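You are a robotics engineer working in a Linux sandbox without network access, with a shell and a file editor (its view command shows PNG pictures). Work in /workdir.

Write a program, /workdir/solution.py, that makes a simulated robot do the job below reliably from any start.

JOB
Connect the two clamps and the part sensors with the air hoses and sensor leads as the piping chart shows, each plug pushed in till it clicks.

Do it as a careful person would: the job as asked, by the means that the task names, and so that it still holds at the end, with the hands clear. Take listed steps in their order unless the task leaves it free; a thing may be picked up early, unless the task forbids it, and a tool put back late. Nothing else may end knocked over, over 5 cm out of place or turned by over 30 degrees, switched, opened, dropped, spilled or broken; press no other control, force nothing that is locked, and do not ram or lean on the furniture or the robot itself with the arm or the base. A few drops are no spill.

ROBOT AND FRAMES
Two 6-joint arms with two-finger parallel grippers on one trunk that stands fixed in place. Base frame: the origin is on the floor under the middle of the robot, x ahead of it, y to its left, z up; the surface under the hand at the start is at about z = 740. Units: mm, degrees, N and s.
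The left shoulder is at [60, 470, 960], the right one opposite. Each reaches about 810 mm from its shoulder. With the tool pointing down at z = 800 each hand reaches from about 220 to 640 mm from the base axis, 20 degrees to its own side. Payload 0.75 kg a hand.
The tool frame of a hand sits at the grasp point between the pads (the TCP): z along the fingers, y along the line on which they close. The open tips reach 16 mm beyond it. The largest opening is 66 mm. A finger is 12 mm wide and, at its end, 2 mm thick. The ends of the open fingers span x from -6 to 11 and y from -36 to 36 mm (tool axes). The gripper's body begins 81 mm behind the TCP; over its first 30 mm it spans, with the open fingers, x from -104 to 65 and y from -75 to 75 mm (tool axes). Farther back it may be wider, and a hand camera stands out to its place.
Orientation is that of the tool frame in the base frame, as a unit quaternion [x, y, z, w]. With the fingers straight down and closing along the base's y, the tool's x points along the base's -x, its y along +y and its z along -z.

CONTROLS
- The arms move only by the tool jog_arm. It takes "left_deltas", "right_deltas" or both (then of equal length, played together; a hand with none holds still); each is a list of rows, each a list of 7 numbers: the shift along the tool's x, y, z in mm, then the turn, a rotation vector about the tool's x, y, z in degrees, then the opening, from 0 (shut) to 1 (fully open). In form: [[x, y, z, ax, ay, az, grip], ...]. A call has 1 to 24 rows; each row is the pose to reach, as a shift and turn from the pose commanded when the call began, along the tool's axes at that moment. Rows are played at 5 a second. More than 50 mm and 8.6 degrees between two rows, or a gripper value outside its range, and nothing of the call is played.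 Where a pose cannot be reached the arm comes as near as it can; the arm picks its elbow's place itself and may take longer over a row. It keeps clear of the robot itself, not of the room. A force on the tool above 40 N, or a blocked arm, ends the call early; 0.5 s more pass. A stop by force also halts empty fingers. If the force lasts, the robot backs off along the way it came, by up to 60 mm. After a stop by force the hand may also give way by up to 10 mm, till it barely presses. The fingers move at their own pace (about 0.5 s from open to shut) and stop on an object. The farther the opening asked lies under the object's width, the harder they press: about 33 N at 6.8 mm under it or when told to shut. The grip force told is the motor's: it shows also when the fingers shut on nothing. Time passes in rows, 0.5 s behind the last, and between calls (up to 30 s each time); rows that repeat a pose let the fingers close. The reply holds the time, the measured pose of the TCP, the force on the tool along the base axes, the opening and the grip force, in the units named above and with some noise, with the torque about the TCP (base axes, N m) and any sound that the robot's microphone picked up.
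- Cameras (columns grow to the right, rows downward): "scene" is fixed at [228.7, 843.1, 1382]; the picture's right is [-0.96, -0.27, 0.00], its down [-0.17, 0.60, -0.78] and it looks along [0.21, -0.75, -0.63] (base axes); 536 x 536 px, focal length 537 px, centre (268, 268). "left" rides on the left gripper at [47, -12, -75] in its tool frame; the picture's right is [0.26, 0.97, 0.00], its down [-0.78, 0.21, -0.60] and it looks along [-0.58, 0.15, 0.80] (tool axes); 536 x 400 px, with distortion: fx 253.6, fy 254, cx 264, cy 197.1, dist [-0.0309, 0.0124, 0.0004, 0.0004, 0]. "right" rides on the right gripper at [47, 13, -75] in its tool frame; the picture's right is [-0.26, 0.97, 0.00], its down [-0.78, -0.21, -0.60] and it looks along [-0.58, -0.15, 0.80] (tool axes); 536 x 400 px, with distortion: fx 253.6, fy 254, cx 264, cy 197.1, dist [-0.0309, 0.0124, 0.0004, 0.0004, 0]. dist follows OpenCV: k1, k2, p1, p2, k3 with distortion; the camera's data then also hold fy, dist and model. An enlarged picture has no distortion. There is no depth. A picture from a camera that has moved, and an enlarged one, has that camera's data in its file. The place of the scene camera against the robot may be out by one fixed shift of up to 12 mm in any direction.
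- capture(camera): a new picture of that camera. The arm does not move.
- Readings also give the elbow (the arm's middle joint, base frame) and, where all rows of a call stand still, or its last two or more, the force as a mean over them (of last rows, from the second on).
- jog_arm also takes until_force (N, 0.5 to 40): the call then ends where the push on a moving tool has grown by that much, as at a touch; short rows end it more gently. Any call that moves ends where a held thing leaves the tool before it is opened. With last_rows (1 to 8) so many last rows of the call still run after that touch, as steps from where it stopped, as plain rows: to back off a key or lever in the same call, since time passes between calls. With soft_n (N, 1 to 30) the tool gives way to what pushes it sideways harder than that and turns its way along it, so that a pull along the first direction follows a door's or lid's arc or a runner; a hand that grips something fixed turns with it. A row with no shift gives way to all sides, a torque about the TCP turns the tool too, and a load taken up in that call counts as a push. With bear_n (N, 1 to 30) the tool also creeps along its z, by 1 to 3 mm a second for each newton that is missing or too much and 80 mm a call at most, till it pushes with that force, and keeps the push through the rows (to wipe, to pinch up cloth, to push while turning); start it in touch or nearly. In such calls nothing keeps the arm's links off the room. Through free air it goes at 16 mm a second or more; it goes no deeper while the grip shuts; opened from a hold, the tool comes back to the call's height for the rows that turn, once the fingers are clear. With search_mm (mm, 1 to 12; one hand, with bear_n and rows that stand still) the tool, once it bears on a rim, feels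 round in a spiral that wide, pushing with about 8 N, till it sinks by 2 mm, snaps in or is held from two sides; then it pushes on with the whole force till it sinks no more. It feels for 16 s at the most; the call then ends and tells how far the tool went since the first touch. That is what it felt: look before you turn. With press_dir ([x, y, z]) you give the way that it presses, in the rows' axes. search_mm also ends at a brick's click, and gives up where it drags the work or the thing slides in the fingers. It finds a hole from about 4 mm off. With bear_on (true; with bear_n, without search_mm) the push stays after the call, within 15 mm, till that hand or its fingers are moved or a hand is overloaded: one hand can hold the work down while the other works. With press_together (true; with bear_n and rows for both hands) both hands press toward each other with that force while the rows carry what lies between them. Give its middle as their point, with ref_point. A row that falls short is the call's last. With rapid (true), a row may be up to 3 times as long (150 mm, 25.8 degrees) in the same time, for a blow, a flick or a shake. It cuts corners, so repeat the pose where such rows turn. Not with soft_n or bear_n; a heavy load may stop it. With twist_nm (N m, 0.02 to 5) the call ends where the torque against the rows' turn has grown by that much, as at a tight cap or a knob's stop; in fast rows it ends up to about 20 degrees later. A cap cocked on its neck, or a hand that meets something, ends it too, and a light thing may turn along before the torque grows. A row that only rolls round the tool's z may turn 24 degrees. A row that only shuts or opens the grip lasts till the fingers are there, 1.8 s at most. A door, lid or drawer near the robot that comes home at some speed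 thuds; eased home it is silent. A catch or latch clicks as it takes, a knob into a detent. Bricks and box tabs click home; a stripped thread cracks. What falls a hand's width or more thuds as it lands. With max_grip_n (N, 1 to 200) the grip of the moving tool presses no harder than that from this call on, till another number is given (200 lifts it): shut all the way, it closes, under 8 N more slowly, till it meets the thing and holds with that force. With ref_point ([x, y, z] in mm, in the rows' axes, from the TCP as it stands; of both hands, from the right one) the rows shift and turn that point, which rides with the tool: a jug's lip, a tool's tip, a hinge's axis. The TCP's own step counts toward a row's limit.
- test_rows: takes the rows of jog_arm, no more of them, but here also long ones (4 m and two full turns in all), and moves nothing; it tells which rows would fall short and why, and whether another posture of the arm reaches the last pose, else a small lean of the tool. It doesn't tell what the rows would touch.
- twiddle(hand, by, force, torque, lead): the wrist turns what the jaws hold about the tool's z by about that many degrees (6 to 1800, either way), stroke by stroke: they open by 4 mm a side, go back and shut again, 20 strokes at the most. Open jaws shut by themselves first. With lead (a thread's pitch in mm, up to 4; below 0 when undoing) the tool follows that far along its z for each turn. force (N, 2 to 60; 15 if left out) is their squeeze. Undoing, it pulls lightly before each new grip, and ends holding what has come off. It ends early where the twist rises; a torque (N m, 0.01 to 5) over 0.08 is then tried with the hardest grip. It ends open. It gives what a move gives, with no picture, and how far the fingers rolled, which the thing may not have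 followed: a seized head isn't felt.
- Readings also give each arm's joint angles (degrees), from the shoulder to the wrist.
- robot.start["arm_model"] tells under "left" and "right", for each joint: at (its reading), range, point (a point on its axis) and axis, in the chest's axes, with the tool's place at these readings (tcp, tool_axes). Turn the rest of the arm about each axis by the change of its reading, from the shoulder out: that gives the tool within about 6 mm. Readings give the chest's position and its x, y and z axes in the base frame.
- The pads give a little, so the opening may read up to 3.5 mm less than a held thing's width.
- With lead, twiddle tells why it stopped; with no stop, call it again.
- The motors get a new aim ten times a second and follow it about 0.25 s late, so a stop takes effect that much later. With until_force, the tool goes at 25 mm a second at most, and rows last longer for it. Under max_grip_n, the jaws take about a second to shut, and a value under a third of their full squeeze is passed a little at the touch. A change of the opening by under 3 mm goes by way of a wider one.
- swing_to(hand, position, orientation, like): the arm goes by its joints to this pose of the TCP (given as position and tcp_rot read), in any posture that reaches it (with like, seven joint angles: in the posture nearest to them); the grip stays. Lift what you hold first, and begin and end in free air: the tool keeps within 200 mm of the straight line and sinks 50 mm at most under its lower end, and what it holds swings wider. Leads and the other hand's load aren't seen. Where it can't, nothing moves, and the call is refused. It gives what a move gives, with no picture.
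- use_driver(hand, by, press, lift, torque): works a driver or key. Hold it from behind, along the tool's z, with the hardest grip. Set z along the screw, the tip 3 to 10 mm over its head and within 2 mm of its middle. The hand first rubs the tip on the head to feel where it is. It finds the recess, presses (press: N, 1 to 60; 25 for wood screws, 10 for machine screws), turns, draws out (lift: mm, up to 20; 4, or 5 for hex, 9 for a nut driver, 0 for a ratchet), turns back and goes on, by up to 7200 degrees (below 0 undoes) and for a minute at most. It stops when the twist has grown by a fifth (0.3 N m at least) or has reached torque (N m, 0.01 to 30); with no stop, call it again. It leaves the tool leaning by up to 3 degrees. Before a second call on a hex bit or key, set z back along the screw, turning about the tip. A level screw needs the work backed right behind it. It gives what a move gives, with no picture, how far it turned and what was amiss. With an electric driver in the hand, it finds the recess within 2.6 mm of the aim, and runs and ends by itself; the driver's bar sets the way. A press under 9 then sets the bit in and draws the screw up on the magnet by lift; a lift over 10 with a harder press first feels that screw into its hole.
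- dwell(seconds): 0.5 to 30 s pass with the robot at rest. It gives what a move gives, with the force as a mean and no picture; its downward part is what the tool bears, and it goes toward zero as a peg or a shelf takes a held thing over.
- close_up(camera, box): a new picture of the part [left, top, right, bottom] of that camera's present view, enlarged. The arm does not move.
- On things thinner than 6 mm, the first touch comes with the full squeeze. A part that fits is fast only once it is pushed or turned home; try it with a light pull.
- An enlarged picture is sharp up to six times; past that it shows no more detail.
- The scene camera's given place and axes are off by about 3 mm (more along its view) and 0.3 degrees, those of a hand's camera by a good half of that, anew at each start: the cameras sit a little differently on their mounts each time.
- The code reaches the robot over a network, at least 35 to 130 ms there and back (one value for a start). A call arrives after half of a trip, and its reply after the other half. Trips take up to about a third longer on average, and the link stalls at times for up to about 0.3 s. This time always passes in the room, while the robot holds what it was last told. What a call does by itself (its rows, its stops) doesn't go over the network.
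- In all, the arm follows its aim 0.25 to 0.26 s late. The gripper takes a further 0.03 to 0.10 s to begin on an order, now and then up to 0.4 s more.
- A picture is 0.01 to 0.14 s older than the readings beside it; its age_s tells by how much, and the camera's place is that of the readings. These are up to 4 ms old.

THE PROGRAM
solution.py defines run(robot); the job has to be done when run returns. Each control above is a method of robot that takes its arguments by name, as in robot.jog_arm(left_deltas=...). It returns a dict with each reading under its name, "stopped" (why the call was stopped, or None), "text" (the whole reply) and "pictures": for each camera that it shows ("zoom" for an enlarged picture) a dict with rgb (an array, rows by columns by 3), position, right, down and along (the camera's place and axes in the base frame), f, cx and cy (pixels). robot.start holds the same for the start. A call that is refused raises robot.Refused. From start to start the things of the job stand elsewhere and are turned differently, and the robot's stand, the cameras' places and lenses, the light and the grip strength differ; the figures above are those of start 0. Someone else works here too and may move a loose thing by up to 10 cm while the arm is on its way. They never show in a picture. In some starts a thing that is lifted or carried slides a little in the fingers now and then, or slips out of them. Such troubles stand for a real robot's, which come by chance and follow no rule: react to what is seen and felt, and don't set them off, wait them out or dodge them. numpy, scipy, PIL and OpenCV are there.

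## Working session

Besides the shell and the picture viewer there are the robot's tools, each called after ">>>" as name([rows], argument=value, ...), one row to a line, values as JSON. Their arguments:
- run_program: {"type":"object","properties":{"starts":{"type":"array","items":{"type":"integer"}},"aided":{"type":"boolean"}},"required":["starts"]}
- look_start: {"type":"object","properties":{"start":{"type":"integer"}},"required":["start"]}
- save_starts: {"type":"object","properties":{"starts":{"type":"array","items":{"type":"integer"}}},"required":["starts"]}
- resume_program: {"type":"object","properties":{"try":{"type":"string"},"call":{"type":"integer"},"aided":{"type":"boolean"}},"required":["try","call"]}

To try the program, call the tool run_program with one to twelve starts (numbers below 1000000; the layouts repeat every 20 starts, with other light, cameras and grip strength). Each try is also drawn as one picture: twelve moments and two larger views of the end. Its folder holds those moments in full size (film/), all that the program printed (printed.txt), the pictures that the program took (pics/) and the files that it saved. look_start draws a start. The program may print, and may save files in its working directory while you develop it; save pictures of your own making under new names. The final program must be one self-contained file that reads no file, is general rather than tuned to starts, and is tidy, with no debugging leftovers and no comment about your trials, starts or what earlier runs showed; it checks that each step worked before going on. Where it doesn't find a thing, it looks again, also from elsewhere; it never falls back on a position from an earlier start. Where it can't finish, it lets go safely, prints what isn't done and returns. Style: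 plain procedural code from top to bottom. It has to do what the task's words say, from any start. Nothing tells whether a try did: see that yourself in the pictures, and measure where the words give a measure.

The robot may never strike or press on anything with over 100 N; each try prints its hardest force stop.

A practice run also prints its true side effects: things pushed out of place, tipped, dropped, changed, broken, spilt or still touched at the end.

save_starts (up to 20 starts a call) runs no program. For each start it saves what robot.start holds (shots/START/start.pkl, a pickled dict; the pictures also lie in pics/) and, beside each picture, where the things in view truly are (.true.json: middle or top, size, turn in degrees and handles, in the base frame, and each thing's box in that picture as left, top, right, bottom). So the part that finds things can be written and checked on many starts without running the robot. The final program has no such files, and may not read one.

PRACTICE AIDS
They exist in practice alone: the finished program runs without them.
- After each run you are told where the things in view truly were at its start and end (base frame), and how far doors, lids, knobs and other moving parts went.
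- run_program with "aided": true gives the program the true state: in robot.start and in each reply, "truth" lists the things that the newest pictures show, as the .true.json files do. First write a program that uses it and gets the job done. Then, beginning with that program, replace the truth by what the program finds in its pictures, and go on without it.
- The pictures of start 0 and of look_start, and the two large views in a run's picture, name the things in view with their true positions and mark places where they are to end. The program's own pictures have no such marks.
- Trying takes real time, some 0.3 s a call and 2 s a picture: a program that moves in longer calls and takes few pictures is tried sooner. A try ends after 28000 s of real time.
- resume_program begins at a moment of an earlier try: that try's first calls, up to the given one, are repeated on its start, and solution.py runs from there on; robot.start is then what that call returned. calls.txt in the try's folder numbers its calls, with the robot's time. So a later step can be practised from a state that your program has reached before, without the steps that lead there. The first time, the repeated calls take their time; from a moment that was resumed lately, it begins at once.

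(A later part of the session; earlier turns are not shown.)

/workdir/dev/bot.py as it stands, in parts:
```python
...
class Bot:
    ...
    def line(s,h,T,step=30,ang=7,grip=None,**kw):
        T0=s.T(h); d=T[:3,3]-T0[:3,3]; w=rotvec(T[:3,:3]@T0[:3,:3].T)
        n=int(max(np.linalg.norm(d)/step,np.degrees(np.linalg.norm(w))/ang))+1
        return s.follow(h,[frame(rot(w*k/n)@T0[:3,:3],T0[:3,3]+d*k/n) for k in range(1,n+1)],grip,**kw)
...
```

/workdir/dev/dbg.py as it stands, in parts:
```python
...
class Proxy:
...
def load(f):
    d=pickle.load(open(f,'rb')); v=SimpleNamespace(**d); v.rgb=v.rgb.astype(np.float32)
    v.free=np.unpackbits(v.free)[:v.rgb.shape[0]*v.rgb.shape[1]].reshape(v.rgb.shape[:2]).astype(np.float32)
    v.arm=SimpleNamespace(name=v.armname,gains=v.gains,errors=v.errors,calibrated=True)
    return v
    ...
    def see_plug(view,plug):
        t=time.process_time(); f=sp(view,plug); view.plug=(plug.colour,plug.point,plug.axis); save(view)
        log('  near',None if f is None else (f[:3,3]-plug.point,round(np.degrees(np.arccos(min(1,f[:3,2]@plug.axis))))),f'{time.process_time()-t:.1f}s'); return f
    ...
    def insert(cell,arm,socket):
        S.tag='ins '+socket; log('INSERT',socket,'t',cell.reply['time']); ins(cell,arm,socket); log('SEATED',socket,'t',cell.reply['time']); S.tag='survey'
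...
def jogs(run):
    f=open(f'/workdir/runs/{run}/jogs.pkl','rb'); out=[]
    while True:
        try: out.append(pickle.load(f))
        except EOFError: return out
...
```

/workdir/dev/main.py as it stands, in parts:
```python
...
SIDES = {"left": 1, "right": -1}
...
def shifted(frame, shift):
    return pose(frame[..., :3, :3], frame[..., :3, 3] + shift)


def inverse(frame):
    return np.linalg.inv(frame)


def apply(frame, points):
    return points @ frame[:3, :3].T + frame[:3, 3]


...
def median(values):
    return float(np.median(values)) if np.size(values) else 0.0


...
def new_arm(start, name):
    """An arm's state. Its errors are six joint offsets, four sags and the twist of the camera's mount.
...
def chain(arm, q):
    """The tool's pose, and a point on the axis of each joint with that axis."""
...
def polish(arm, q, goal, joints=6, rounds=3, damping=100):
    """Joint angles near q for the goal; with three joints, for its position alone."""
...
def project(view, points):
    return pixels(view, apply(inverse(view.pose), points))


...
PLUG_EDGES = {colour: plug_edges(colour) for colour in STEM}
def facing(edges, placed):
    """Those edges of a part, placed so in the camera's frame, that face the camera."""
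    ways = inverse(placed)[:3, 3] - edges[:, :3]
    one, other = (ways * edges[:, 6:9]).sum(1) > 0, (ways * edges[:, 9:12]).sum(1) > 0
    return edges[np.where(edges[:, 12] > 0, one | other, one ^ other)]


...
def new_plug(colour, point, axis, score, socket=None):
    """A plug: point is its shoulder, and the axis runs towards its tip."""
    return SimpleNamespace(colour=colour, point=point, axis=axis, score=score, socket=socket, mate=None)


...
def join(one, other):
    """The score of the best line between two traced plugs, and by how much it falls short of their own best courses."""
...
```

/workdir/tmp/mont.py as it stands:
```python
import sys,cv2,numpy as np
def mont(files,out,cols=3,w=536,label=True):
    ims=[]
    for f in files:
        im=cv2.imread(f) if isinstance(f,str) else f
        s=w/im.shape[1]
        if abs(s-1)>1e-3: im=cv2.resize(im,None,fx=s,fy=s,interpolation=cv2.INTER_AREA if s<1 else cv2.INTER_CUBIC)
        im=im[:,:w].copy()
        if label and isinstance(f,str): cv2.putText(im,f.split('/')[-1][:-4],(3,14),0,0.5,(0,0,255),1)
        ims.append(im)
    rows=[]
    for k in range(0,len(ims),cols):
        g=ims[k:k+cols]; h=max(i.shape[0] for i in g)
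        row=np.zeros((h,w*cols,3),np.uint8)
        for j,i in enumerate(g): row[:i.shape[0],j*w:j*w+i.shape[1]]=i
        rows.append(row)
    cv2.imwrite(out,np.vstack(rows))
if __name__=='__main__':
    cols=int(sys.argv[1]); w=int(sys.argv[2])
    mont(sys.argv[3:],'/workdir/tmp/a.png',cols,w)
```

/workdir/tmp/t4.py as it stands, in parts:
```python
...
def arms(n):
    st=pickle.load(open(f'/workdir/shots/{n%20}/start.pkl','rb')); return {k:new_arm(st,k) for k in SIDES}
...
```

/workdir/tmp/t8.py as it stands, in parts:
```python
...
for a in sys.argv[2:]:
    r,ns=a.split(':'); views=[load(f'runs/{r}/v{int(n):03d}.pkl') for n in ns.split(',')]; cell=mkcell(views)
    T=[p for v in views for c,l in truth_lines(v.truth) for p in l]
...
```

>>> run_program(starts=[0,5,10,7,12], aided=true)

```text
start 0: the program did not end by itself; ended at 535 s after 269 calls; force stops 0; side effects: none; picture: runs/019_start0/film.png
truly, at the start (base frame, mm): blue air hose middle [259.0, 287.0, 744.0]; blue hose plug middle [262.0, 462.0, 748.0], turned -80.0 degrees; blue hose plug middle [256.0, 112.0, 748.0], turned -119.0 degrees; black air hose middle [296.0, 238.0, 744.0]; black hose plug middle [302.0, 413.0, 748.0], turned -129.0 degrees; black hose plug middle [290.0, 63.0, 748.0], turned -74.0 degrees; yellow sensor lead middle [387.0, 290.0, 744.0]; yellow sensor plug middle [372.0, 469.0, 748.0], turned -180.0 degrees; yellow sensor plug middle [407.0, 113.0, 748.0], turned -17.0 degrees; yellow sensor lead middle [403.0, 198.0, 744.0]; yellow sensor plug middle [411.0, 377.0, 748.0], turned -109.0 degrees; yellow sensor plug middle [393.0, 20.0, 748.0], turned -88.0 degrees; blue air hose middle [249.0, -128.0, 744.0]; blue hose plug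 middle [233.0, 46.0, 748.0], turned -75.0 degrees; blue hose plug middle [265.0, -302.0, 748.0], turned -110.0 degrees; black air hose middle [279.0, -212.0, 744.0]
truly, at the end (base frame, mm): blue air hose middle [259.0, 288.0, 744.0]; blue hose plug middle [262.0, 463.0, 748.0], turned 77.0 degrees; blue hose plug middle [255.0, 113.0, 748.0], turned -112.0 degrees; black air hose middle [296.0, 238.0, 744.0]; black hose plug middle [302.0, 413.0, 748.0], turned 141.0 degrees; black hose plug middle [286.0, 63.0, 748.0], turned 112.0 degrees; yellow sensor lead middle [381.0, 328.0, 746.0]; yellow sensor plug middle [341.0, 476.0, 748.0], turned 28.0 degrees; yellow sensor plug middle [309.0, 186.0, 749.0], turned 149.0 degrees; yellow sensor lead middle [532.0, 120.0, 865.0]; yellow sensor plug middle [553.0, 18.0, 803.0], turned 34.0 degrees; yellow sensor plug middle [552.0, 162.0, 803.0], turned -170.0 degrees; blue air hose middle [248.0, -128.0, 744.0]; blue hose plug middle [232.0, 46.0, 748.0], turned 110.0 degrees; blue hose plug middle [265.0, -302.0, 748.0], turned 108.0 degrees; black air hose middle [279.0, -212.0, 744.0]
B: a move was refused: 31 is not a number from 1 to 30
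C: a move was refused: 31 is not a number from 1 to 30
C: a move was refused: 31 is not a number from 1 to 30
C: the free end of the line at right PART does not show
C: the free end of the line at right PART does not show
WATCHDOG

start 5: the program did not end by itself; ended at 581 s after 305 calls; force stops 2, the hardest at 46 N; side effects: cl yellow line6 a is still touched; picture: runs/019_start5/film.png
truly, at the start (base frame, mm): blue air hose middle [251.0, 210.0, 744.0]; blue hose plug middle [252.0, 385.0, 748.0], turned -79.0 degrees; blue hose plug middle [250.0, 35.0, 748.0], turned -118.0 degrees; black air hose middle [301.0, 236.0, 744.0]; black hose plug middle [303.0, 411.0, 748.0], turned -128.0 degrees; black hose plug middle [299.0, 61.0, 748.0], turned -72.0 degrees; yellow sensor lead middle [353.0, 221.0, 744.0]; yellow sensor plug middle [351.0, 400.0, 748.0], turned -105.0 degrees; yellow sensor plug middle [355.0, 42.0, 748.0], turned -72.0 degrees; yellow sensor lead middle [414.0, 296.0, 744.0]; yellow sensor plug middle [421.0, 118.0, 748.0], turned -101.0 degrees; blue air hose middle [264.0, -226.0, 744.0]; blue hose plug middle [268.0, -51.0, 748.0], turned -80.0 degrees; blue hose plug middle [261.0, -401.0, 748.0], turned -119.0 degrees; black air hose middle [303.0, -222.0, 744.0]; black hose plug middle [303.0, -47.0, 748.0], turned -126.0 degrees
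truly, at the end (base frame, mm): blue air hose middle [251.0, 210.0, 744.0]; blue hose plug middle [252.0, 385.0, 748.0], turned -79.0 degrees; blue hose plug middle [250.0, 35.0, 748.0], turned -118.0 degrees; black air hose middle [301.0, 236.0, 744.0]; black hose plug middle [303.0, 411.0, 748.0], turned -128.0 degrees; black hose plug middle [299.0, 61.0, 748.0], turned -72.0 degrees; yellow sensor lead middle [520.0, 122.0, 835.0]; yellow sensor plug middle [551.0, 20.0, 804.0], turned 57.0 degrees; yellow sensor plug middle [552.0, 161.0, 805.0], turned -178.0 degrees; yellow sensor lead middle [473.0, 167.0, 830.0]; yellow sensor plug middle [471.0, 264.0, 804.0], turned -142.0 degrees; blue air hose middle [264.0, -226.0, 744.0]; blue hose plug middle [268.0, -51.0, 748.0], turned -80.0 degrees; blue hose plug middle [261.0, -401.0, 748.0], turned -119.0 degrees; black air hose middle [303.0, -222.0, 744.0]; black hose plug middle [303.0, -47.0, 748.0], turned -126.0 degrees
left PART: the yellow plug does not show where it was seen
left PART: the yellow plug does not show where it was seen
A: a move was refused: 31 is not a number from 1 to 30
the left arm was stopped: stopped in row 5 (left hand): the held thing left the tool; the commanded pose is now the measured one
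A: the yellow plug does not show where it was seen
A: the yellow plug does not show where it was seen
A: the left arm was stopped: stopped in row 4 (left hand): the force on the tool passed its limit at 46 N (the readings are from after the stop); the commanded pose is now the measured one
A: the yellow plug does not show where it was seen
A: the left arm was stopped: stopped in row 6 (left hand): the force on the tool passed its limit at 46 N (the readings are from after the stop); the commanded pose is now the measured one
WATCHDOG

start 10: the program did not end by itself; ended at 503 s after 322 calls; force stops 0; side effects: cl yellow line7 a is still touched; picture: runs/019_start10/film.png
truly, at the start (base frame, mm): blue air hose middle [285.0, 162.0, 744.0]; blue hose plug middle [285.0, 337.0, 748.0], turned -79.0 degrees; blue hose plug middle [285.0, -13.0, 748.0], turned -118.0 degrees; black air hose middle [407.0, 251.0, 744.0]; black hose plug middle [403.0, 426.0, 748.0], turned -126.0 degrees; black hose plug middle [411.0, 76.0, 748.0], turned -70.0 degrees; yellow sensor lead middle [381.0, 173.0, 744.0]; yellow sensor plug middle [370.0, 352.0, 748.0], turned -102.0 degrees; yellow sensor plug middle [392.0, -6.0, 748.0], turned -70.0 degrees; yellow sensor lead middle [430.0, 170.0, 744.0]; yellow sensor plug middle [421.0, 349.0, 748.0], turned -103.0 degrees; yellow sensor plug middle [439.0, -9.0, 748.0], turned -70.0 degrees; blue air hose middle [303.0, -294.0, 744.0]; blue hose plug middle [308.0, -119.0, 748.0], turned -81.0 degrees; blue hose plug middle [297.0, -469.0, 748.0], turned -120.0 degrees; black air hose middle [353.0, -272.0, 744.0]
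truly, at the end (base frame, mm): blue air hose middle [285.0, 162.0, 744.0]; blue hose plug middle [285.0, 337.0, 748.0], turned -79.0 degrees; blue hose plug middle [285.0, -13.0, 748.0], turned -118.0 degrees; black air hose middle [409.0, 250.0, 744.0]; black hose plug middle [403.0, 425.0, 748.0], turned -168.0 degrees; black hose plug middle [410.0, 75.0, 748.0], turned 56.0 degrees; yellow sensor lead middle [473.0, 102.0, 824.0]; yellow sensor plug middle [399.0, 42.0, 749.0], turned -170.0 degrees; yellow sensor plug middle [599.0, 112.0, 807.0], turned 169.0 degrees; yellow sensor lead middle [418.0, 149.0, 747.0]; yellow sensor plug middle [425.0, 317.0, 748.0], turned -37.0 degrees; yellow sensor plug middle [409.0, -27.0, 748.0], turned -180.0 degrees; blue air hose middle [303.0, -294.0, 744.0]; blue hose plug middle [308.0, -119.0, 748.0], turned -81.0 degrees; blue hose plug middle [297.0, -469.0, 748.0], turned -120.0 degrees; black air hose middle [353.0, -272.0, 744.0]
left PART: a move was refused: 31 is not a number from 1 to 30
B: a move was refused: 31 is not a number from 1 to 30
B: the yellow plug does not show where it was seen
B: the yellow plug does not show where it was seen
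B: the yellow plug does not show where it was seen
B: a move was refused: 31 is not a number from 1 to 30
B: a move was refused: 31 is not a number from 1 to 30
right PART: a move was refused: 31 is not a number from 1 to 30
the right arm was stopped: stopped in row 6 (right hand): the held thing left the tool; the commanded pose is now the measured one
WATCHDOG

start 7: the program did not end by itself; ended at 612 s after 314 calls; force stops 0; side effects: none; picture: runs/019_start7/film.png
truly, at the start (base frame, mm): blue air hose middle [295.0, 161.0, 744.0]; blue hose plug middle [299.0, 336.0, 748.0], turned -80.0 degrees; blue hose plug middle [291.0, -14.0, 748.0], turned -120.0 degrees; black air hose middle [350.0, 117.0, 744.0]; black hose plug middle [356.0, 292.0, 748.0], turned -129.0 degrees; black hose plug middle [345.0, -58.0, 748.0], turned -73.0 degrees; yellow sensor lead middle [396.0, 122.0, 744.0]; yellow sensor plug middle [396.0, 301.0, 748.0], turned -105.0 degrees; yellow sensor plug middle [396.0, -57.0, 748.0], turned -74.0 degrees; yellow sensor lead middle [461.0, 167.0, 744.0]; yellow sensor plug middle [450.0, 346.0, 748.0], turned -102.0 degrees; yellow sensor plug middle [473.0, -12.0, 748.0], turned -69.0 degrees; blue air hose middle [284.0, -255.0, 744.0]; blue hose plug middle [287.0, -80.0, 748.0], turned -80.0 degrees; blue hose plug middle [282.0, -430.0, 748.0], turned -119.0 degrees; black air hose middle [341.0, -359.0, 744.0]
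truly, at the end (base frame, mm): blue air hose middle [295.0, 161.0, 744.0]; blue hose plug middle [299.0, 336.0, 748.0], turned -80.0 degrees; blue hose plug middle [291.0, -14.0, 748.0], turned -120.0 degrees; black air hose middle [350.0, 117.0, 744.0]; black hose plug middle [356.0, 292.0, 748.0], turned -129.0 degrees; black hose plug middle [345.0, -58.0, 748.0], turned -73.0 degrees; yellow sensor lead middle [575.0, 124.0, 895.0]; yellow sensor plug middle [524.0, 165.0, 804.0], turned 80.0 degrees; yellow sensor plug middle [603.0, 62.0, 803.0], turned 170.0 degrees; yellow sensor lead middle [462.0, 167.0, 744.0]; yellow sensor plug middle [450.0, 346.0, 748.0], turned 172.0 degrees; yellow sensor plug middle [473.0, -12.0, 748.0], turned 61.0 degrees; blue air hose middle [284.0, -255.0, 744.0]; blue hose plug middle [287.0, -80.0, 748.0], turned -80.0 degrees; blue hose plug middle [282.0, -430.0, 748.0], turned -119.0 degrees; black air hose middle [341.0, -359.0, 744.0]
B: the free end of the line at left PART is out of reach
B: the free end of the line at left PART is out of reach
B: the free end of the line at left PART is out of reach
B: the free end of the line at left PART is out of reach
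B: the free end of the line at left PART is out of reach
B: the free end of the line at left PART is out of reach
C: a move was refused: 31 is not a number from 1 to 30
the right arm was stopped: stopped in row 6 (right hand): the held thing left the tool; the commanded pose is now the measured one
C: the yellow plug does not show where it was seen
C: the yellow plug does not show where it was seen
C: the yellow plug does not show where it was seen
C: the yellow plug does not show where it was seen
C: the yellow plug does not show where it was seen
left ARM: the yellow plug does not show where it was seen
A: the free end of the line at left ARM does not show
A: the free end of the line at left ARM does not show
A: the free end of the line at left ARM does not show
WATCHDOG

start 12: the program did not end by itself; ended at 577 s after 343 calls; force stops 1, the hardest at 40 N; side effects: cl yellow line3 a is still touched; picture: runs/019_start12/film.png
truly, at the start (base frame, mm): blue air hose middle [312.0, 175.0, 744.0]; blue hose plug middle [307.0, 350.0, 748.0], turned -77.0 degrees; blue hose plug middle [316.0, 0.0, 748.0], turned -117.0 degrees; black air hose middle [353.0, 172.0, 744.0]; black hose plug middle [353.0, 347.0, 748.0], turned -126.0 degrees; black hose plug middle [353.0, -3.0, 748.0], turned -74.0 degrees; yellow sensor lead middle [471.0, 236.0, 744.0]; yellow sensor plug middle [456.0, 57.0, 748.0], turned -78.0 degrees; yellow sensor lead middle [427.0, 218.0, 744.0]; yellow sensor plug middle [437.0, 397.0, 748.0], turned -109.0 degrees; yellow sensor plug middle [418.0, 40.0, 748.0], turned -76.0 degrees; blue air hose middle [316.0, -340.0, 744.0]; blue hose plug middle [310.0, -165.0, 748.0], turned -77.0 degrees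; blue hose plug middle [323.0, -515.0, 748.0], turned -116.0 degrees; black air hose middle [278.0, -217.0, 744.0]; black hose plug middle [278.0, -43.0, 748.0], turned -127.0 degrees
truly, at the end (base frame, mm): blue air hose middle [312.0, 175.0, 744.0]; blue hose plug middle [307.0, 350.0, 748.0], turned -77.0 degrees; blue hose plug middle [316.0, 0.0, 748.0], turned -117.0 degrees; black air hose middle [353.0, 172.0, 744.0]; black hose plug middle [353.0, 347.0, 748.0], turned -126.0 degrees; black hose plug middle [353.0, -3.0, 748.0], turned -74.0 degrees; yellow sensor lead middle [585.0, 60.0, 882.0]; yellow sensor plug middle [603.0, 112.0, 804.0], turned -150.0 degrees; yellow sensor lead middle [540.0, 321.0, 846.0]; yellow sensor plug middle [459.0, 435.0, 790.0], turned -30.0 degrees; yellow sensor plug middle [523.0, 216.0, 803.0], turned -169.0 degrees; blue air hose middle [316.0, -340.0, 744.0]; blue hose plug middle [310.0, -165.0, 748.0], turned -77.0 degrees; blue hose plug middle [323.0, -515.0, 748.0], turned -116.0 degrees; black air hose middle [278.0, -217.0, 744.0]; black hose plug middle [278.0, -43.0, 748.0], turned -127.0 degrees
C: a move was refused: 31 is not a number from 1 to 30
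the right arm was stopped: stopped in row 4 (right hand): the force on the tool passed its limit at 40 N (the readings are from after the stop); the commanded pose is now the measured one
C: the yellow plug does not show where it was seen
C: the yellow plug does not show where it was seen
C: the yellow plug does not show where it was seen
C: the yellow plug does not show where it was seen
C: the yellow plug does not show where it was seen
WATCHDOG
```

```bash
cd /workdir && for s in 0 5 10 7 12; do echo == $s; awk '/INSERT/{print} /held/{h=$0} /socket/{k=$0} / press /{ if(!p){print h; print k}; p=1; print; next} /EASE|eased|TROUBLE|SEATED/{print} /drive|inch/{p=0}' runs/019_start$s/log.txt | grep -v "does not show\|out of reach" | sed 's/array//g; s/  */ /g' | cut -c1-130 | head -34; done
```

```text
== 0
[c38 v14 134s] INSERT left PART t 83.0
[c49 v17 159s] held 0.7 [25.3 -0.5 24.8] [57.8 -0.7] w 16.3
[c49 v17 159s] socket 0.6 (([ 0.4, -1.2, -0.4]), 'TIP', ([-0.6, -0.2, -2.3]))
[c50 v17 164s] press 19 True tip [ 0.9 -1. -11. ] F [-7.4, 3.8, 16.3]
[c50 v17 164s] EASE 0
[c51 v17 170s] press 1 False tip [ 0.4 -0.8 -10.9] F [2.2, -1.2, 5.3]
[c51 v17 170s] eased 1.9 [-0.7 0.4 0. ] [2.2, -1.2, 5.3]
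[c51 v17 170s] SEATED left PART t 94.6
[c68 v21 244s] INSERT B t 132.8
[c78 v24 274s] held 0.63 [27.4 1. 28.1] [57.1 0.9] w 16.0
[c78 v24 274s] socket 0.6 (([ 0.4, -0.9, -0.1]), 'TIP', ([ 0.2, -0.1, -2.9]))
[c79 v24 282s] press 19 False tip [ 7.5 -0.6 -8.7] F [-4.0, 1.7, 15.0]
[c81 v25 295s] press 25 False tip [ 4.3 -0.3 -8.7] F [-5.9, 5.0, 22.0]
[c83 v26 297s] TROUBLE Trouble('a move was refused: 31 is not a number from 1 to 30')
[c112 v35 479s] INSERT B t 210.3
[c120 v38 497s] held 0.65 [25.4 0. 18.7] [54.6 -0.8] w 14.4
[c120 v38 497s] socket 0.62 (([ 0.4, -1.3, 0.4]), 'TIP', ([ 0.1, -0.1, -4.3]))
[c121 v38 502s] press 19 True tip [ 3. -0.7 -10.8] F [-0.5, -1.6, 14.8]
[c121 v38 502s] EASE 1
[c122 v38 503s] eased 0.8 [-0.2 0.1 0.2] [-3.3, 2.6, 7.4]
[c122 v38 503s] SEATED B t 218.7
[c141 v43 554s] INSERT right PART t 257.2
[c149 v46 564s] held 0.67 [26.3 1.4 23.4] [62.4 0.5] w 15.7
[c149 v46 564s] socket 0.65 (([ 0. , 1.6, -1. ]), 'TIP', ([-0.2, 0.1, -2.4]))
[c150 v46 567s] press 19 True tip [ 1.9 0.2 -10.7] F [-5.4, -1.9, 16.0]
[c150 v46 567s] EASE 2
[c151 v46 569s] eased 1.7 [-0.5 -0.1 0.7] [0.0, -0.2, 0.0]
[c151 v46 569s] SEATED right PART t 266.4
[c168 v50 614s] INSERT C t 303.0
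[c179 v53 631s] held 0.66 [29.8 1.4 26.4] [58.3 0.7] w 15.7
[c179 v53 632s] socket 0.62 (([-0.7, 0.9, -0.7]), 'TIP', ([ 0.3, 0.1, -1.9]))
[c180 v53 636s] press 19 False tip [ 7.7 2.3 -8.3] F [-4.6, -4.4, 14.0]
[c182 v54 641s] press 25 False tip [ 3.6 0.6 -8.3] F [-5.8, -7.8, 23.2]
[c184 v55 642s] TROUBLE Trouble('a move was refused: 31 is not a number from 1 to 30')
== 5
[c57 v20 170s] INSERT left PART t 115.2
[c65 v23 186s] held 0.64 [26. 1. 25.7] [56.2 -0.1] w 16.0
[c65 v23 186s] socket 0.6 (([-1.3, -1.2, -0.5]), 'TIP', ([-0. , -0.1, -2.1]))
[c66 v23 192s] press 19 True tip [ 1.7 -0.3 -10.5] F [-5.8, 2.3, 16.5]
[c66 v23 192s] EASE 0
[c67 v23 197s] press 1 False tip [ 1.3 -0.2 -10.3] F [-3.0, 1.5, 9.1]
[c67 v23 197s] eased 2.0 [-0.7 -0.2 0.1] [-3.0, 1.5, 9.1]
[c67 v23 197s] SEATED left PART t 124.8
[c84 v27 261s] INSERT B t 162.7
[c95 v30 291s] held 0.66 [25.6 0.8 26.5] [56.1 0.1] w 16.0
[c95 v30 291s] socket 0.54 (([-0.5, -1.2, 0.3]), 'TIP', ([ 0.1, 0.1, -1.4]))
[c96 v30 298s] press 19 True tip [ 3.2 -0.9 -10.2] F [-9.1, 8.9, 17.1]
[c96 v30 298s] EASE 1
[c97 v30 300s] eased 0.8 [-0.1 0.1 0.1] [-1.9, 1.2, 7.4]
[c97 v30 300s] SEATED B t 174.0
[c114 v34 411s] INSERT right PART t 211.8
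[c125 v37 433s] held 0.58 [27.7 -0.6 23. ] [64. 0.3] w 16.2
[c125 v37 433s] socket 0.52 (([ 1.3, -2.1, 1.6]), 'TIP', ([-0.4, 0.1, -1.9]))
[c126 v37 437s] press 19 True tip [ 1.6 -0.4 -10.7] F [-6.8, -2.3, 17.2]
[c126 v37 437s] EASE 2
[c127 v37 441s] eased 1.7 [-0. 0.1 0.4] [-1.1, -0.7, 0.2]
[c127 v37 441s] SEATED right PART t 223.7
[c144 v41 502s] INSERT C t 261.5
[c154 v44 520s] held 0.68 [26.7 0.1 24. ] [59.5 0.4] w 16.2
[c154 v44 520s] socket 0.57 (([ 2.7, -1.7, 1.2]), 'TIP', ([ 0. , 0. , -2.2]))
[c155 v44 525s] press 19 True tip [ 4.5 1. -10.2] F [-8.6, -5.3, 15.2]
[c155 v44 525s] EASE 0
[c156 v44 529s] press 1 False tip [ 3.7 0.6 -10.2] F [-3.7, -2.4, 8.6]
[c156 v44 529s] eased 2.0 [-0.9 -0.6 -0.1] [-3.7, -2.4, 8.6]
[c156 v44 529s] SEATED C t 272.8
[c174 v49 567s] INSERT left ARM t 310.0
[c183 v52 584s] held 0.52 [26.4 1. 22.2] [68.2 -0.2] w 14.4
[c183 v52 584s] socket 0.63 (([-1.7, -1.6, -0.3]), 'TIP', ([ 0.1, -0. , -2.6]))
[c184 v52 589s] press 19 True tip [ 1.4 -0.1 -10.7] F [-6.4, 2.1, 18.1]
== 10
[c38 v14 130s] INSERT left PART t 82.8
[c55 v20 165s] held 0.66 [25.4 -0.4 25.9] [55.4 -0.2] w 16.2
[c55 v20 165s] socket 0.59 (([-1.8, 0.8, -1.7]), 'TIP', ([ 0.1, -0. , -2.1]))
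[c56 v20 171s] press 19 False tip [ 7.7 -0.9 -7.5] F [-7.0, 4.5, 16.0]
[c58 v21 178s] press 25 False tip [ 2.3 0.6 -9.1] F [-6.4, 5.8, 22.8]
[c60 v22 180s] TROUBLE Trouble('a move was refused: 31 is not a number from 1 to 30')
[c80 v26 263s] INSERT left PART t 134.8
[c91 v29 291s] held 0.66 [28.5 -0.7 23.1] [57.2 -0.2] w 16.2
[c91 v29 291s] socket 0.57 (([-1.2, 0.7, -1.4]), 'TIP', ([ 0.3, -0. , -1.7]))
[c92 v29 297s] press 19 True tip [ 5.8 -0.6 -10.5] F [-6.5, 4.6, 15.4]
[c92 v29 297s] EASE 0
[c93 v29 302s] press 1 False tip [ 4.3 -0.2 -10.2] F [2.2, -1.2, 5.8]
[c93 v29 302s] eased 2.1 [-1.3 0.2 0.4] [2.2, -1.2, 5.8]
[c93 v29 302s] SEATED left PART t 147.1
[c110 v33 428s] INSERT B t 186.3
[c121 v36 456s] held 0.61 [26.1 -0.2 26.6] [54.6 0.1] w 16.2
[c121 v36 456s] socket 0.56 (([-0.5, 1.5, -1.4]), 'TIP', ([ 0.3, -0.1, -2.4]))
[c122 v36 464s] press 19 False tip [ 8.7 -4.8 -7.1] F [-5.8, 6.6, 16.8]
[c124 v37 474s] press 25 False tip [ 4.2 -2. -9. ] F [-6.4, 4.9, 20.7]
[c126 v38 478s] TROUBLE Trouble('a move was refused: 31 is not a number from 1 to 30')
[c182 v52 633s] INSERT B t 316.9
[c193 v55 648s] held 0.63 [29.8 -0.2 27.2] [59.4 0.1] w 16.2
[c193 v55 648s] socket 0.52 (([-0.2, 1.2, -1.6]), 'TIP', ([ 0.2, 0. , -1.5]))
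[c194 v55 652s] press 19 False tip [ 7.4 -2.9 -7.5] F [-5.0, 5.2, 13.3]
[c196 v56 657s] press 25 False tip [ 5.6 -1.9 -9.6] F [-7.9, 6.8, 21.9]
[c198 v57 659s] TROUBLE Trouble('a move was refused: 31 is not a number from 1 to 30')
[c218 v62 728s] INSERT B t 369.9
[c241 v68 777s] held 0.6 [22.5 -0.6 17.9] [57.2 -0.4] w 14.5
[c241 v68 777s] socket 0.53 (([-0. , 1.5, -0.9]), 'TIP', ([ 0.1, -0.1, -1.3]))
[c242 v68 783s] press 19 False tip [ 5.6 -3.8 -7.8] F [-6.6, 6.6, 17.4]
[c244 v69 790s] press 25 False tip [ 2.9 -1.7 -8.2] F [-11.9, 10.9, 29.7]
[c246 v70 791s] TROUBLE Trouble('a move was refused: 31 is not a number from 1 to 30')
[c266 v74 870s] INSERT right PART t 438.4
[c276 v77 888s] held 0.67 [27. -0.6 26.5] [56.8 0.2] w 16.2
== 7
[c40 v14 127s] INSERT left PART t 84.8
[c63 v20 173s] held 0.67 [26.4 -0.5 25.2] [58.2 -0.3] w 16.2
[c63 v20 173s] socket 0.61 (([ 0.3, -0.1, 0. ]), 'TIP', ([-0.5, 0. , -1.8]))
[c64 v20 179s] press 19 True tip [ 3.1 -0.5 -10.5] F [-9.2, 6.3, 16.9]
[c64 v20 179s] EASE 0
[c65 v20 183s] press 1 False tip [ 2.2 -0.4 -10.2] F [-1.3, 2.3, 7.7]
[c65 v20 183s] eased 2.0 [-0.8 0.4 0.3] [-1.3, 2.3, 7.7]
[c65 v20 183s] SEATED left PART t 105.2
[c112 v36 366s] INSERT right PART t 188.3
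[c123 v39 388s] held 0.52 [18.2 0.8 33. ] [48.6 1.1] w 14.4
[c123 v39 389s] socket 0.62 (([ 1.7, -0.8, 0.8]), 'TIP', ([ 0.4, -0.1, -2.7]))
[c124 v39 395s] press 19 True tip [ 3.3 0.5 -10.5] F [0.4, 1.2, 11.9]
[c124 v39 395s] EASE 1
[c125 v39 397s] eased 0.7 [-0.2 0.1 0.1] [-4.1, -1.2, 8.6]
[c125 v39 397s] SEATED right PART t 198.8
[c140 v43 451s] INSERT C t 228.8
[c151 v46 471s] held 0.65 [26.2 -0.1 24.8] [56.2 -0.7] w 14.4
[c151 v46 471s] socket 0.6 (([ 1.4, -1. , 0.8]), 'TIP', ([ 0.3, 0.1, -2. ]))
[c152 v46 476s] press 19 False tip [ 5.6 0.5 -7.7] F [-9.2, -6.0, 17.9]
[c154 v47 482s] press 25 False tip [ 2.3 0.4 -8.5] F [-6.8, -5.1, 22.6]
[c156 v48 484s] TROUBLE Trouble('a move was refused: 31 is not a number from 1 to 30')
[c229 v70 651s] INSERT left ARM t 377.8
[c237 v73 663s] held 0.62 [27.6 -0.2 24.4] [63.4 -0.4] w 14.1
[c237 v73 663s] socket 0.64 (([ 0.4, 0.1, -0.3]), 'TIP', ([-0.1, -0.1, -2.2]))
[c238 v73 668s] press 19 True tip [ 3.8 -0.2 -9.7] F [-5.1, 3.8, 15.5]
[c238 v73 668s] EASE 2
[c239 v73 670s] eased 1.4 [-0.7 -0.6 0.1] [0.3, -0.5, -0.2]
[c239 v73 670s] SEATED left ARM t 386.7
== 12
[c41 v15 137s] INSERT left PART t 92.2
[c61 v21 180s] held 0.7 [26.5 0.5 23. ] [62.9 -0.1] w 16.0
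[c61 v21 180s] socket 0.56 (([-0.6, -0.7, -0.9]), 'TIP', ([-0.2, -0.1, -2.1]))
[c62 v21 186s] press 19 False tip [ 6. -0.8 -7.5] F [-6.1, 6.3, 16.1]
[c64 v22 194s] press 25 True tip [ 2.6 -0. -9.3] F [-9.3, 6.2, 24.4]
[c64 v22 194s] EASE 0
[c65 v22 198s] press 1 False tip [ 0.9 0.6 -9.4] F [0.1, -0.2, 10.2]
[c65 v22 198s] eased 2.0 [-1.6 0.7 -0.1] [0.1, -0.2, 10.2]
[c65 v22 198s] SEATED left PART t 114.5
[c82 v26 264s] INSERT B t 152.8
[c93 v29 290s] held 0.49 [24. 0.6 27.8] [50.8 0.1] w 14.1
[c93 v29 290s] socket 0.53 (([-0.4, -0.2, 0.1]), 'TIP', ([ 0.9, -0.3, -2. ]))
[c94 v29 296s] press 19 True tip [ 3.9 -2.1 -9.7] F [-10.6, 9.4, 17.2]
[c94 v29 296s] EASE 1
[c95 v29 298s] eased 0.8 [-0.3 0.1 0.2] [-2.4, 0.7, 8.0]
[c95 v29 298s] SEATED B t 164.2
[c112 v33 408s] INSERT right PART t 204.9
[c141 v42 471s] held 0.71 [28.1 -0.2 25.3] [58.7 0.3] w 16.2
[c141 v42 471s] socket 0.6 (([-0.6, 1.7, -1.4]), 'TIP', ([-0.3, 0.1, -2.3]))
[c142 v42 476s] press 19 True tip [ 2.9 0.3 -10.7] F [-3.9, -0.6, 14.3]
[c142 v42 476s] EASE 2
[c143 v42 479s] eased 1.7 [-0.5 -0.5 0.7] [-0.8, -1.0, 1.2]
[c143 v42 479s] SEATED right PART t 231.7
[c160 v46 534s] INSERT C t 269.3
[c215 v61 615s] held 0.67 [27.1 -0.6 22.4] [60. -0.2] w 15.8
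[c215 v61 615s] socket 0.67 (([-1.7, 1.1, -0.8]), 'TIP', ([-0.1, 0.1, -1.5]))
[c216 v61 620s] press 19 False tip [ 5.9 1.9 -7.9] F [-4.8, -2.7, 14.7]
[c218 v62 626s] press 25 False tip [ 2.1 0.9 -9.3] F [-7.2, -4.5, 23.0]
[c220 v63 628s] TROUBLE Trouble('a move was refused: 31 is not a number from 1 to 30')
[c307 v93 925s] INSERT left ARM t 527.0
[c327 v99 961s] held 0.68 [25.4 0.6 24.5] [58.1 0.3] w 16.4
[c327 v99 961s] socket 0.64 (([ 0.1, 0. , -0.9]), 'TIP', ([-0.2, -0.2, -2.4]))
[c328 v99 967s] press 19 True tip [ 2.3 -0.2 -10.5] F [-8.0, 4.5, 18.2]
[c328 v99 967s] EASE 0
```

```bash
cd /workdir && cat > tmp/t9.py <<'E'
import sys,glob; sys.path.insert(0,'/workdir/dev')
from dbg import *
np.set_printoptions(precision=2)
for s in (0,5,10,7,12):
    st=pickle.load(open(f'shots/{s}/start.pkl','rb')); arms={n:new_arm(st,n) for n in SIDES}
    J=jogs(f'019_start{s}')
    for name in SIDES:
        D=[];T=[]
        for c,n,q,aq,F,Mo,t,tag,lags in J:
            if n!=name: continue
            if c>(49 if name=='left' else 149) and s==0 or not(tag=='' or tag.startswith('take') or tag=='survey' or 1): pass
            tool,pts,ax=chain(arms[n],q); tau=(np.cross(ax,tool[:3,3]-pts)/1000)@np.array(F)+ax@np.array(Mo)
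            D.append(aq-q); T.append(-tau)
        D=np.array(D);T=np.array(T); out=[]
        for j in range(6):
            ok=np.ones(len(D),bool)
            for it in range(8):
                A=np.c_[D[:,j],np.ones(len(D))]; k=np.linalg.lstsq(A[ok],T[ok,j],rcond=None)[0]; r=T[:,j]-A@k; ok=np.abs(r)<2.5*np.median(np.abs(r))
            out.append(f'{k[0]:6.1f} {k[1]:5.2f} {np.median(np.abs(r)):.3f} f{np.percentile(np.abs(T[:,j]),60):.2f}')
        print(s,name[0],len(D),' | '.join(out))
E
timeout 200 python3 tmp/t9.py
```

```text
0 l 77    4.7  0.08 0.348 f0.44 |   12.5  0.64 0.776 f1.10 |   76.5  0.93 0.773 f1.59 |   -1.6 -0.07 0.203 f0.27 |  -19.1 -0.36 0.623 f0.98 |   -0.3 -0.02 0.067 f0.08
0 r 98   24.2 -0.00 0.464 f0.59 |    9.3  0.20 0.781 f1.10 |   99.8  0.30 1.003 f1.93 |    1.6  0.00 0.152 f0.18 |   27.4 -0.32 0.676 f1.19 |   -0.2  0.02 0.043 f0.06
5 l 141    1.3 -0.05 0.340 f0.41 |    6.5  0.34 0.690 f0.94 |   59.4  0.29 0.756 f1.36 |    7.3 -0.01 0.148 f0.21 |   -5.4 -0.21 0.739 f0.91 |   -0.6 -0.00 0.040 f0.05
5 r 61    8.4 -0.02 0.320 f0.51 |   26.7  0.33 0.776 f1.08 |   70.2 -0.05 0.533 f1.19 |    6.0  0.13 0.175 f0.22 |   45.7 -0.22 0.477 f0.88 |   -0.4  0.02 0.056 f0.07
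10 l 156    6.0  0.03 0.380 f0.45 |   20.8  0.57 0.857 f1.49 |   50.7  0.85 0.730 f1.11 |    2.3 -0.05 0.126 f0.16 |   23.6 -0.20 0.453 f0.64 |   -0.3 -0.01 0.031 f0.04
10 r 64   72.7 -0.07 0.298 f0.70 |   24.1  1.77 2.086 f1.72 |    6.2  0.37 1.482 f1.67 |    2.1  0.07 0.139 f0.21 |   -2.2 -0.33 0.634 f0.87 |   -0.9 -0.01 0.056 f0.07
7 l 106   11.2 -0.03 0.424 f0.52 |  -10.0 -0.24 0.481 f0.75 |   63.7  0.47 1.211 f1.73 |    4.8 -0.11 0.125 f0.19 |   13.3 -0.31 1.051 f1.20 |    2.9 -0.01 0.049 f0.06
7 r 82    6.4  0.10 0.322 f0.43 |   -0.5  0.27 0.869 f1.12 |    7.3 -0.28 1.239 f1.63 |    4.6 -0.04 0.123 f0.15 |   -0.2  0.42 0.469 f0.78 |   -0.3  0.01 0.055 f0.06
12 l 90   -4.6 -0.31 0.418 f0.57 |   46.1  1.13 0.550 f1.13 |   52.7 -0.12 0.729 f1.23 |    8.4 -0.04 0.175 f0.22 |   44.6 -0.93 0.426 f0.97 |   -1.4 -0.02 0.056 f0.06
12 r 142   -0.4  0.06 0.364 f0.51 |    1.4  0.48 0.716 f0.94 |   84.2 -0.12 0.563 f1.23 |   -2.7  0.01 0.120 f0.16 |   -1.4 -0.33 0.550 f0.79 |    0.2 -0.01 0.037 f0.05
```

```bash
cd /workdir && cat > tmp/t9.py <<'E'
import sys,glob; sys.path.insert(0,'/workdir/dev')
from dbg import *
np.set_printoptions(precision=2)
for s in (0,5,10):
    st=pickle.load(open(f'shots/{s}/start.pkl','rb')); arms={n:new_arm(st,n) for n in SIDES}
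    for c,n,q,aq,F,Mo,t,tag,lags in jogs(f'015_start{s}'):
        if F[2]>9 and (tag.startswith('push') or tag.startswith('in')):
            tool,pts,ax=chain(arms[n],q); tau=-((np.cross(ax,tool[:3,3]-pts)/1000)@np.array(F)+ax@np.array(Mo))
            print(s,c,'F',F,Mo,'dq',np.degrees(aq-q-lags.mean(0)),'tau',tau)
E
timeout 200 python3 tmp/t9.py | head -40
```

```text
5 63 F [-6.6, 3.3, 12.5] [0.13, 0.17, 0.01] dq [ 0.38  1.56 -0.    0.17  0.38  0.03] tau [ 0.47  5.92  1.61 -0.24  0.71 -0.06]
5 65 F [-7.8, 4.4, 12.1] [0.07, 0.13, 0.04] dq [ 0.39  1.63 -0.03  1.18  0.34 -0.86] tau [ 0.29  5.51  0.95 -0.1   0.79 -0.  ]
5 100 F [-6.2, 5.1, 11.1] [0.06, 0.08, 0.05] dq [ 0.06  1.47 -0.23 -0.44 -0.45 -0.02] tau [-0.15  4.23  0.11  0.05 -2.19 -0.06]
5 102 F [-8.1, 8.7, 14.4] [0.19, 0.21, 0.1] dq [-0.33  1.55 -0.1   0.51 -1.22 -0.36] tau [-1.04  5.03 -0.58  0.54 -3.15 -0.2 ]
5 104 F [-8.8, 8.5, 14.4] [0.19, 0.23, 0.1] dq [-0.29  1.7  -0.34  0.16 -0.85 -0.42] tau [-0.72  4.9  -0.69  0.64 -3.2  -0.22]
5 156 F [-7.4, 8.2, 11.6] [0.16, 0.22, -0.01] dq [-0.4   1.7  -0.41  0.28 -0.4  -0.97] tau [-0.27  4.85  0.09 -0.12 -2.04 -0.15]
5 158 F [-8.7, 9.0, 13.4] [0.25, 0.35, 0.0] dq [-0.21  1.9  -0.39  0.12 -0.79 -0.52] tau [-0.06  5.52  0.1  -0.11 -2.33 -0.23]
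5 160 F [-9.8, 12.4, 13.1] [0.19, 0.21, 0.01] dq [-0.25  1.89 -0.41  0.42 -0.65 -0.99] tau [-0.99  4.89 -0.94  0.3  -2.96 -0.18]
5 201 F [-8.2, 3.8, 11.2] [0.14, 0.29, 0.02] dq [ 0.48  1.38  0.13  0.71  0.59 -0.55] tau [ 0.64  3.81 -0.37  0.1   0.98 -0.1 ]
5 203 F [-9.5, 5.1, 14.0] [0.18, 0.24, 0.07] dq [ 0.4   1.61  0.13  0.56  0.87 -0.88] tau [ 0.4   4.88 -0.3   0.13  1.47 -0.11]
5 205 F [-8.2, 3.3, 14.9] [0.18, 0.17, 0.03] dq [ 0.45  1.79  0.35  0.63  1.08 -0.6 ] tau [ 0.82  5.66  0.77 -0.21  1.64 -0.13]
5 207 F [-9.6, 6.4, 17.8] [0.18, 0.14, 0.04] dq [-0.17  1.92  0.13  0.28  1.33 -0.76] tau [-0.08  6.5   0.22  0.11  2.59 -0.14]
5 209 F [-10.4, 8.2, 20.1] [0.19, 0.11, 0.08] dq [-0.22  2.34 -0.    1.    1.34 -1.34] tau [-0.66  7.23 -0.03  0.45  3.4  -0.15]
5 223 F [-6.3, 5.4, 9.8] [0.14, 0.17, 0.02] dq [-0.07  1.15 -0.47  0.41  0.24 -0.78] tau [-0.53  3.15 -0.76  0.47  1.57 -0.13]
5 225 F [-6.3, 6.1, 11.2] [0.14, 0.14, 0.04] dq [-0.08  1.34 -0.22  0.75  0.48 -0.74] tau [-0.85  3.73 -0.6   0.55  1.95 -0.12]
5 227 F [-9.2, 8.5, 16.3] [0.24, 0.13, -0.11] dq [-0.06  1.59 -0.31  0.65  0.87 -1.13] tau [-0.93  5.5  -0.77  0.58  2.89 -0.26]
5 229 F [-10.5, 8.9, 16.9] [0.22, 0.15, 0.12] dq [-0.1   1.71 -0.21  0.91  1.48 -0.99] tau [-1.    5.59 -1.01  1.02  3.16 -0.19]
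5 231 F [-7.9, 6.5, 17.6] [0.14, 0.13, 0.06] dq [-0.37  1.79 -0.29  0.68  1.36 -0.47] tau [-0.63  6.4   0.21  0.67  3.51 -0.14]
5 233 F [-3.9, 4.4, 10.8] [0.02, 1.07, -0.38] dq [-0.08  0.89 -0.12  0.49  0.69 -0.44] tau [-0.37  3.35 -0.41  0.29  1.1  -0.05]
10 62 F [-7.8, 4.7, 9.4] [0.21, 0.15, 0.05] dq [-0.43  1.71  0.25  0.44 -0.21 -0.97] tau [ 0.45  4.49  0.66 -0.18 -0.97 -0.13]
10 64 F [-7.7, 7.6, 11.0] [0.11, 0.14, 0.04] dq [-0.66  1.79  0.13  0.79 -0.41 -1.3 ] tau [-1.08  5.26  0.78 -0.02 -1.85 -0.07]
10 97 F [-8.5, 5.5, 11.0] [0.1, 0.14, 0.03] dq [ 0.26  1.71  0.25  0.34 -0.73 -0.44] tau [ 0.81  4.76  0.36 -0.08 -1.47 -0.06]
10 99 F [-8.4, 5.4, 14.3] [0.19, 0.13, 0.1] dq [ 0.25  1.99  0.6   0.39 -1.02 -0.63] tau [ 0.75  6.58  1.37 -0.34 -2.05 -0.12]
10 101 F [-8.6, 5.9, 14.2] [0.21, 0.09, 0.06] dq [-0.42  2.17  0.39  0.33 -1.12 -0.73] tau [ 0.66  6.41  1.16 -0.3  -2.33 -0.17]
10 103 F [-8.6, 9.3, 17.4] [0.2, 0.04, 0.12] dq [-0.59  2.35  0.45  0.51 -1.46 -0.92] tau [-0.89  7.81  1.34  0.07 -3.5  -0.17]
10 132 F [-8.1, 5.6, 10.4] [0.14, -0.04, 0.22] dq [ 0.47  1.67  0.22  0.65 -0.96 -0.83] tau [ 0.46  4.41  0.3   0.15 -2.05 -0.12]
10 134 F [-11.5, 9.3, 15.8] [0.22, 0.17, 0.14] dq [ 0.36  1.85  0.14  0.66 -1.31 -0.86] tau [ 0.23  6.52  0.3   0.33 -3.02 -0.16]
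10 136 F [-15.9, 10.8, 21.7] [0.8, 2.56, -0.12] dq [ 0.4   2.01  0.14  1.23 -0.96 -0.78] tau [ 1.53  7.28 -0.96  0.49 -1.83  0.05]
10 138 F [-9.0, 8.9, 21.2] [0.73, 2.03, -0.47] dq [ 0.23  1.96  0.13  0.05 -1.01 -0.61] tau [ 0.07  8.32  0.88  0.09 -2.17 -0.02]
10 179 F [-5.2, 1.2, 10.5] [0.4, 0.04, 0.25] dq [ 0.26  1.    0.91  0.35 -1.06 -1.13] tau [ 1.75  5.89  2.5  -0.85 -0.92 -0.23]
10 181 F [-4.5, 3.3, 10.7] [0.3, -0.06, 0.24] dq [ 0.01  1.13  1.27  0.75 -1.29 -1.39] tau [ 0.49  5.93  2.3  -0.71 -1.49 -0.19]
10 183 F [-8.4, 6.3, 12.8] [0.31, -0.13, 0.27] dq [ 0.5   1.3   1.13  0.54 -1.94 -1.12] tau [ 1.04  6.65  1.85 -0.55 -1.86 -0.21]
10 185 F [-13.6, 13.7, 14.9] [0.31, 0.03, 0.11] dq [ 0.43  1.73  0.89  1.39 -1.56 -1.67] tau [ 0.46  6.58  0.14 -0.03 -2.5  -0.24]
10 228 F [-6.5, 6.0, 9.8] [0.08, 0.19, 0.0] dq [-0.12  1.32  0.25  1.23 -0.22 -1.45] tau [-0.53  3.9  -0.12  0.13 -1.32 -0.05]
10 230 F [-7.7, 4.7, 11.3] [0.04, 0.19, 0.0] dq [-0.06  1.5   0.24  0.51 -0.37 -1.24] tau [ 0.45  4.78  0.44 -0.04 -1.25 -0.02]
10 232 F [-9.9, 6.1, 16.2] [0.18, 0.22, 0.0] dq [-0.01  1.74  0.26  0.49 -0.82 -0.95] tau [ 0.54  6.96  0.97 -0.23 -1.95 -0.14]
10 234 F [-11.0, 9.9, 17.5] [0.19, 0.2, 0.03] dq [-0.43  1.79  0.35  0.82 -0.93 -1.53] tau [-0.82  7.11  0.14  0.21 -2.81 -0.15]
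10 236 F [-11.6, 9.2, 19.2] [0.23, 0.14, 0.09] dq [-0.55  2.    0.25  0.44 -1.39 -1.2 ] tau [-0.35  8.    0.68  0.15 -3.37 -0.19]
10 252 F [-6.9, 5.4, 9.3] [-0.02, -0.03, 0.04] dq [ 0.15  1.67 -0.5   0.08 -0.93 -0.01] tau [-0.15  3.8   0.01  0.22 -1.79  0.03]
10 254 F [-9.4, 6.7, 14.3] [0.19, 0.19, -0.03] dq [ 0.25  1.69 -0.27 -0.2  -1.31 -0.19] tau [ 0.16  5.82  0.33  0.03 -2.48 -0.19]
```

```bash
cd /workdir && cat > tmp/t9.py <<'E'
import sys,glob; sys.path.insert(0,'/workdir/dev')
from dbg import *
np.set_printoptions(precision=2)
for s in (5,10):
    D=[];T=[];Sd=[]
    st=pickle.load(open(f'shots/{s}/start.pkl','rb')); arms={n:new_arm(st,n) for n in SIDES}
    for c,n,q,aq,F,Mo,t,tag,lags in jogs(f'015_start{s}'):
        if F[2]>5 and (tag.startswith('push') or tag.startswith('in')) and abs(Mo[1])<0.6:
            tool,pts,ax=chain(arms[n],q); tau=-((np.cross(ax,tool[:3,3]-pts)/1000)@np.array(F)+ax@np.array(Mo))
            D.append(aq-q-lags.mean(0)); T.append(tau); Sd.append(np.sign(polish(arms[n],q,shifted(tool,-3*Z))-q))
    D,T,Sd=map(np.array,(D,T,Sd))
    for j in range(6):
        k=np.linalg.lstsq(np.c_[T[:,j],Sd[:,j]],D[:,j],rcond=None)[0]; k0=(T[:,j]@D[:,j])/(T[:,j]@T[:,j]); k1=(D[:,j]@D[:,j])/(T[:,j]@D[:,j])
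        print(s,j,len(D),'K with friction',round(1/k[0]),'fr',np.degrees(k[1]).round(2),'plain',round(1/k0),round(1/k1),'corr',np.corrcoef(T[:,j],D[:,j])[0,1].round(2))
E
timeout 200 python3 tmp/t9.py; for s in 5 10 7 12; do echo == $s;  grep -B1 -A0 "near None" runs/019_start$s/log.txt | grep near | cut -c1-40 | tr '\n' ' '; echo; done
```

```text
5 0 20 K with friction 190 fr -0.05 plain 186 99 corr 0.8
5 1 20 K with friction 301 fr 0.7 plain 177 174 corr 0.86
5 2 20 K with friction 300 fr 0.18 plain 232 57 corr 0.47
5 3 20 K with friction 147 fr 0.29 plain 72 22 corr 0.28
5 4 20 K with friction 185 fr -0.15 plain 166 148 corr 0.96
5 5 20 K with friction 23 fr 0.25 plain 14 10 corr 0.38
10 0 27 K with friction 178 fr 0.08 plain 200 85 corr 0.65
10 1 27 K with friction 368 fr 0.74 plain 203 192 corr 0.55
10 2 27 K with friction 156 fr -0.03 plain 150 111 corr 0.75
10 3 27 K with friction 840 fr 0.51 plain -170 -6 corr 0.06
10 4 27 K with friction 103 fr 0.22 plain 123 107 corr 0.68
10 5 27 K with friction 22 fr 0.58 plain 9 7 corr 0.39
== 5
[c32 v13 100s]   near None 0.6s [c41 v16 121s]   near None 0.8s [c227 v65 692s]   near None 0.9s [c237 v68 732s]   near None 0.9s [c272 v81 899s]   near None 1.0s 
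== 10
[c142 v41 542s]   near None 0.9s [c155 v44 567s]   near None 0.9s [c165 v47 592s]   near None 0.8s 
== 7
[c166 v51 508s]   near None 0.9s [c175 v54 526s]   near None 0.8s [c184 v57 548s]   near None 0.8s [c194 v60 569s]   near None 0.9s [c203 v63 593s]   near None 1.0s [c213 v66 615s]   near None 1.1s 
== 12
[c241 v71 716s]   near None 0.9s [c257 v77 767s]   near None 0.8s [c267 v80 796s]   near None 0.9s [c283 v86 851s]   near None 0.9s [c292 v89 877s]   near None 1.0s 
```

```bash
cd /workdir && cat > tmp/vn.py <<'E'
import sys,glob; sys.path.insert(0,'/workdir/dev'); sys.path.insert(0,'/workdir/tmp')
from dbg import *
from mont import mont
ims=[]
for a in sys.argv[3:]:
    r,ns=a.split(':')
    for n in ns.split(','):
        v=load(f'runs/{r}/v{int(n):03d}.pkl'); c,pt,ax=v.plug; im=v.rgb[:,:,::-1].astype(np.uint8).copy(); p=new_plug(c,pt,ax,1)
        s=project(v,np.array([pt+10*ax,pt-28*ax])).round().astype(int).tolist(); cv2.line(im,s[0],s[1],(0,255,0),1); cv2.circle(im,s[0],3,(0,255,0))
        f=see_plug(v,p)
        if f is not None:
            pl=inverse(v.pose)@f
            for u in project(v,apply(f,facing(PLUG_EDGES[c],pl)[:,:3])).round().astype(int): cv2.circle(im,tuple(u.tolist()),1,(0,0,255),-1)
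        cv2.putText(im,f'{r[-2:]} {n} {v.tag} ax {ax.round(2)}',(3,16),0,0.55,(0,0,255),2); ims.append(im)
mont(ims,'tmp/a.png',int(sys.argv[1]),int(sys.argv[2]))
E
timeout 200 python3 tmp/vn.py 5 380 019_start5:13,16,65,68,81 019_start10:41,44,47 019_start7:51,54,66 019_start12:71,77,80,86
```

```text
(no output)
```

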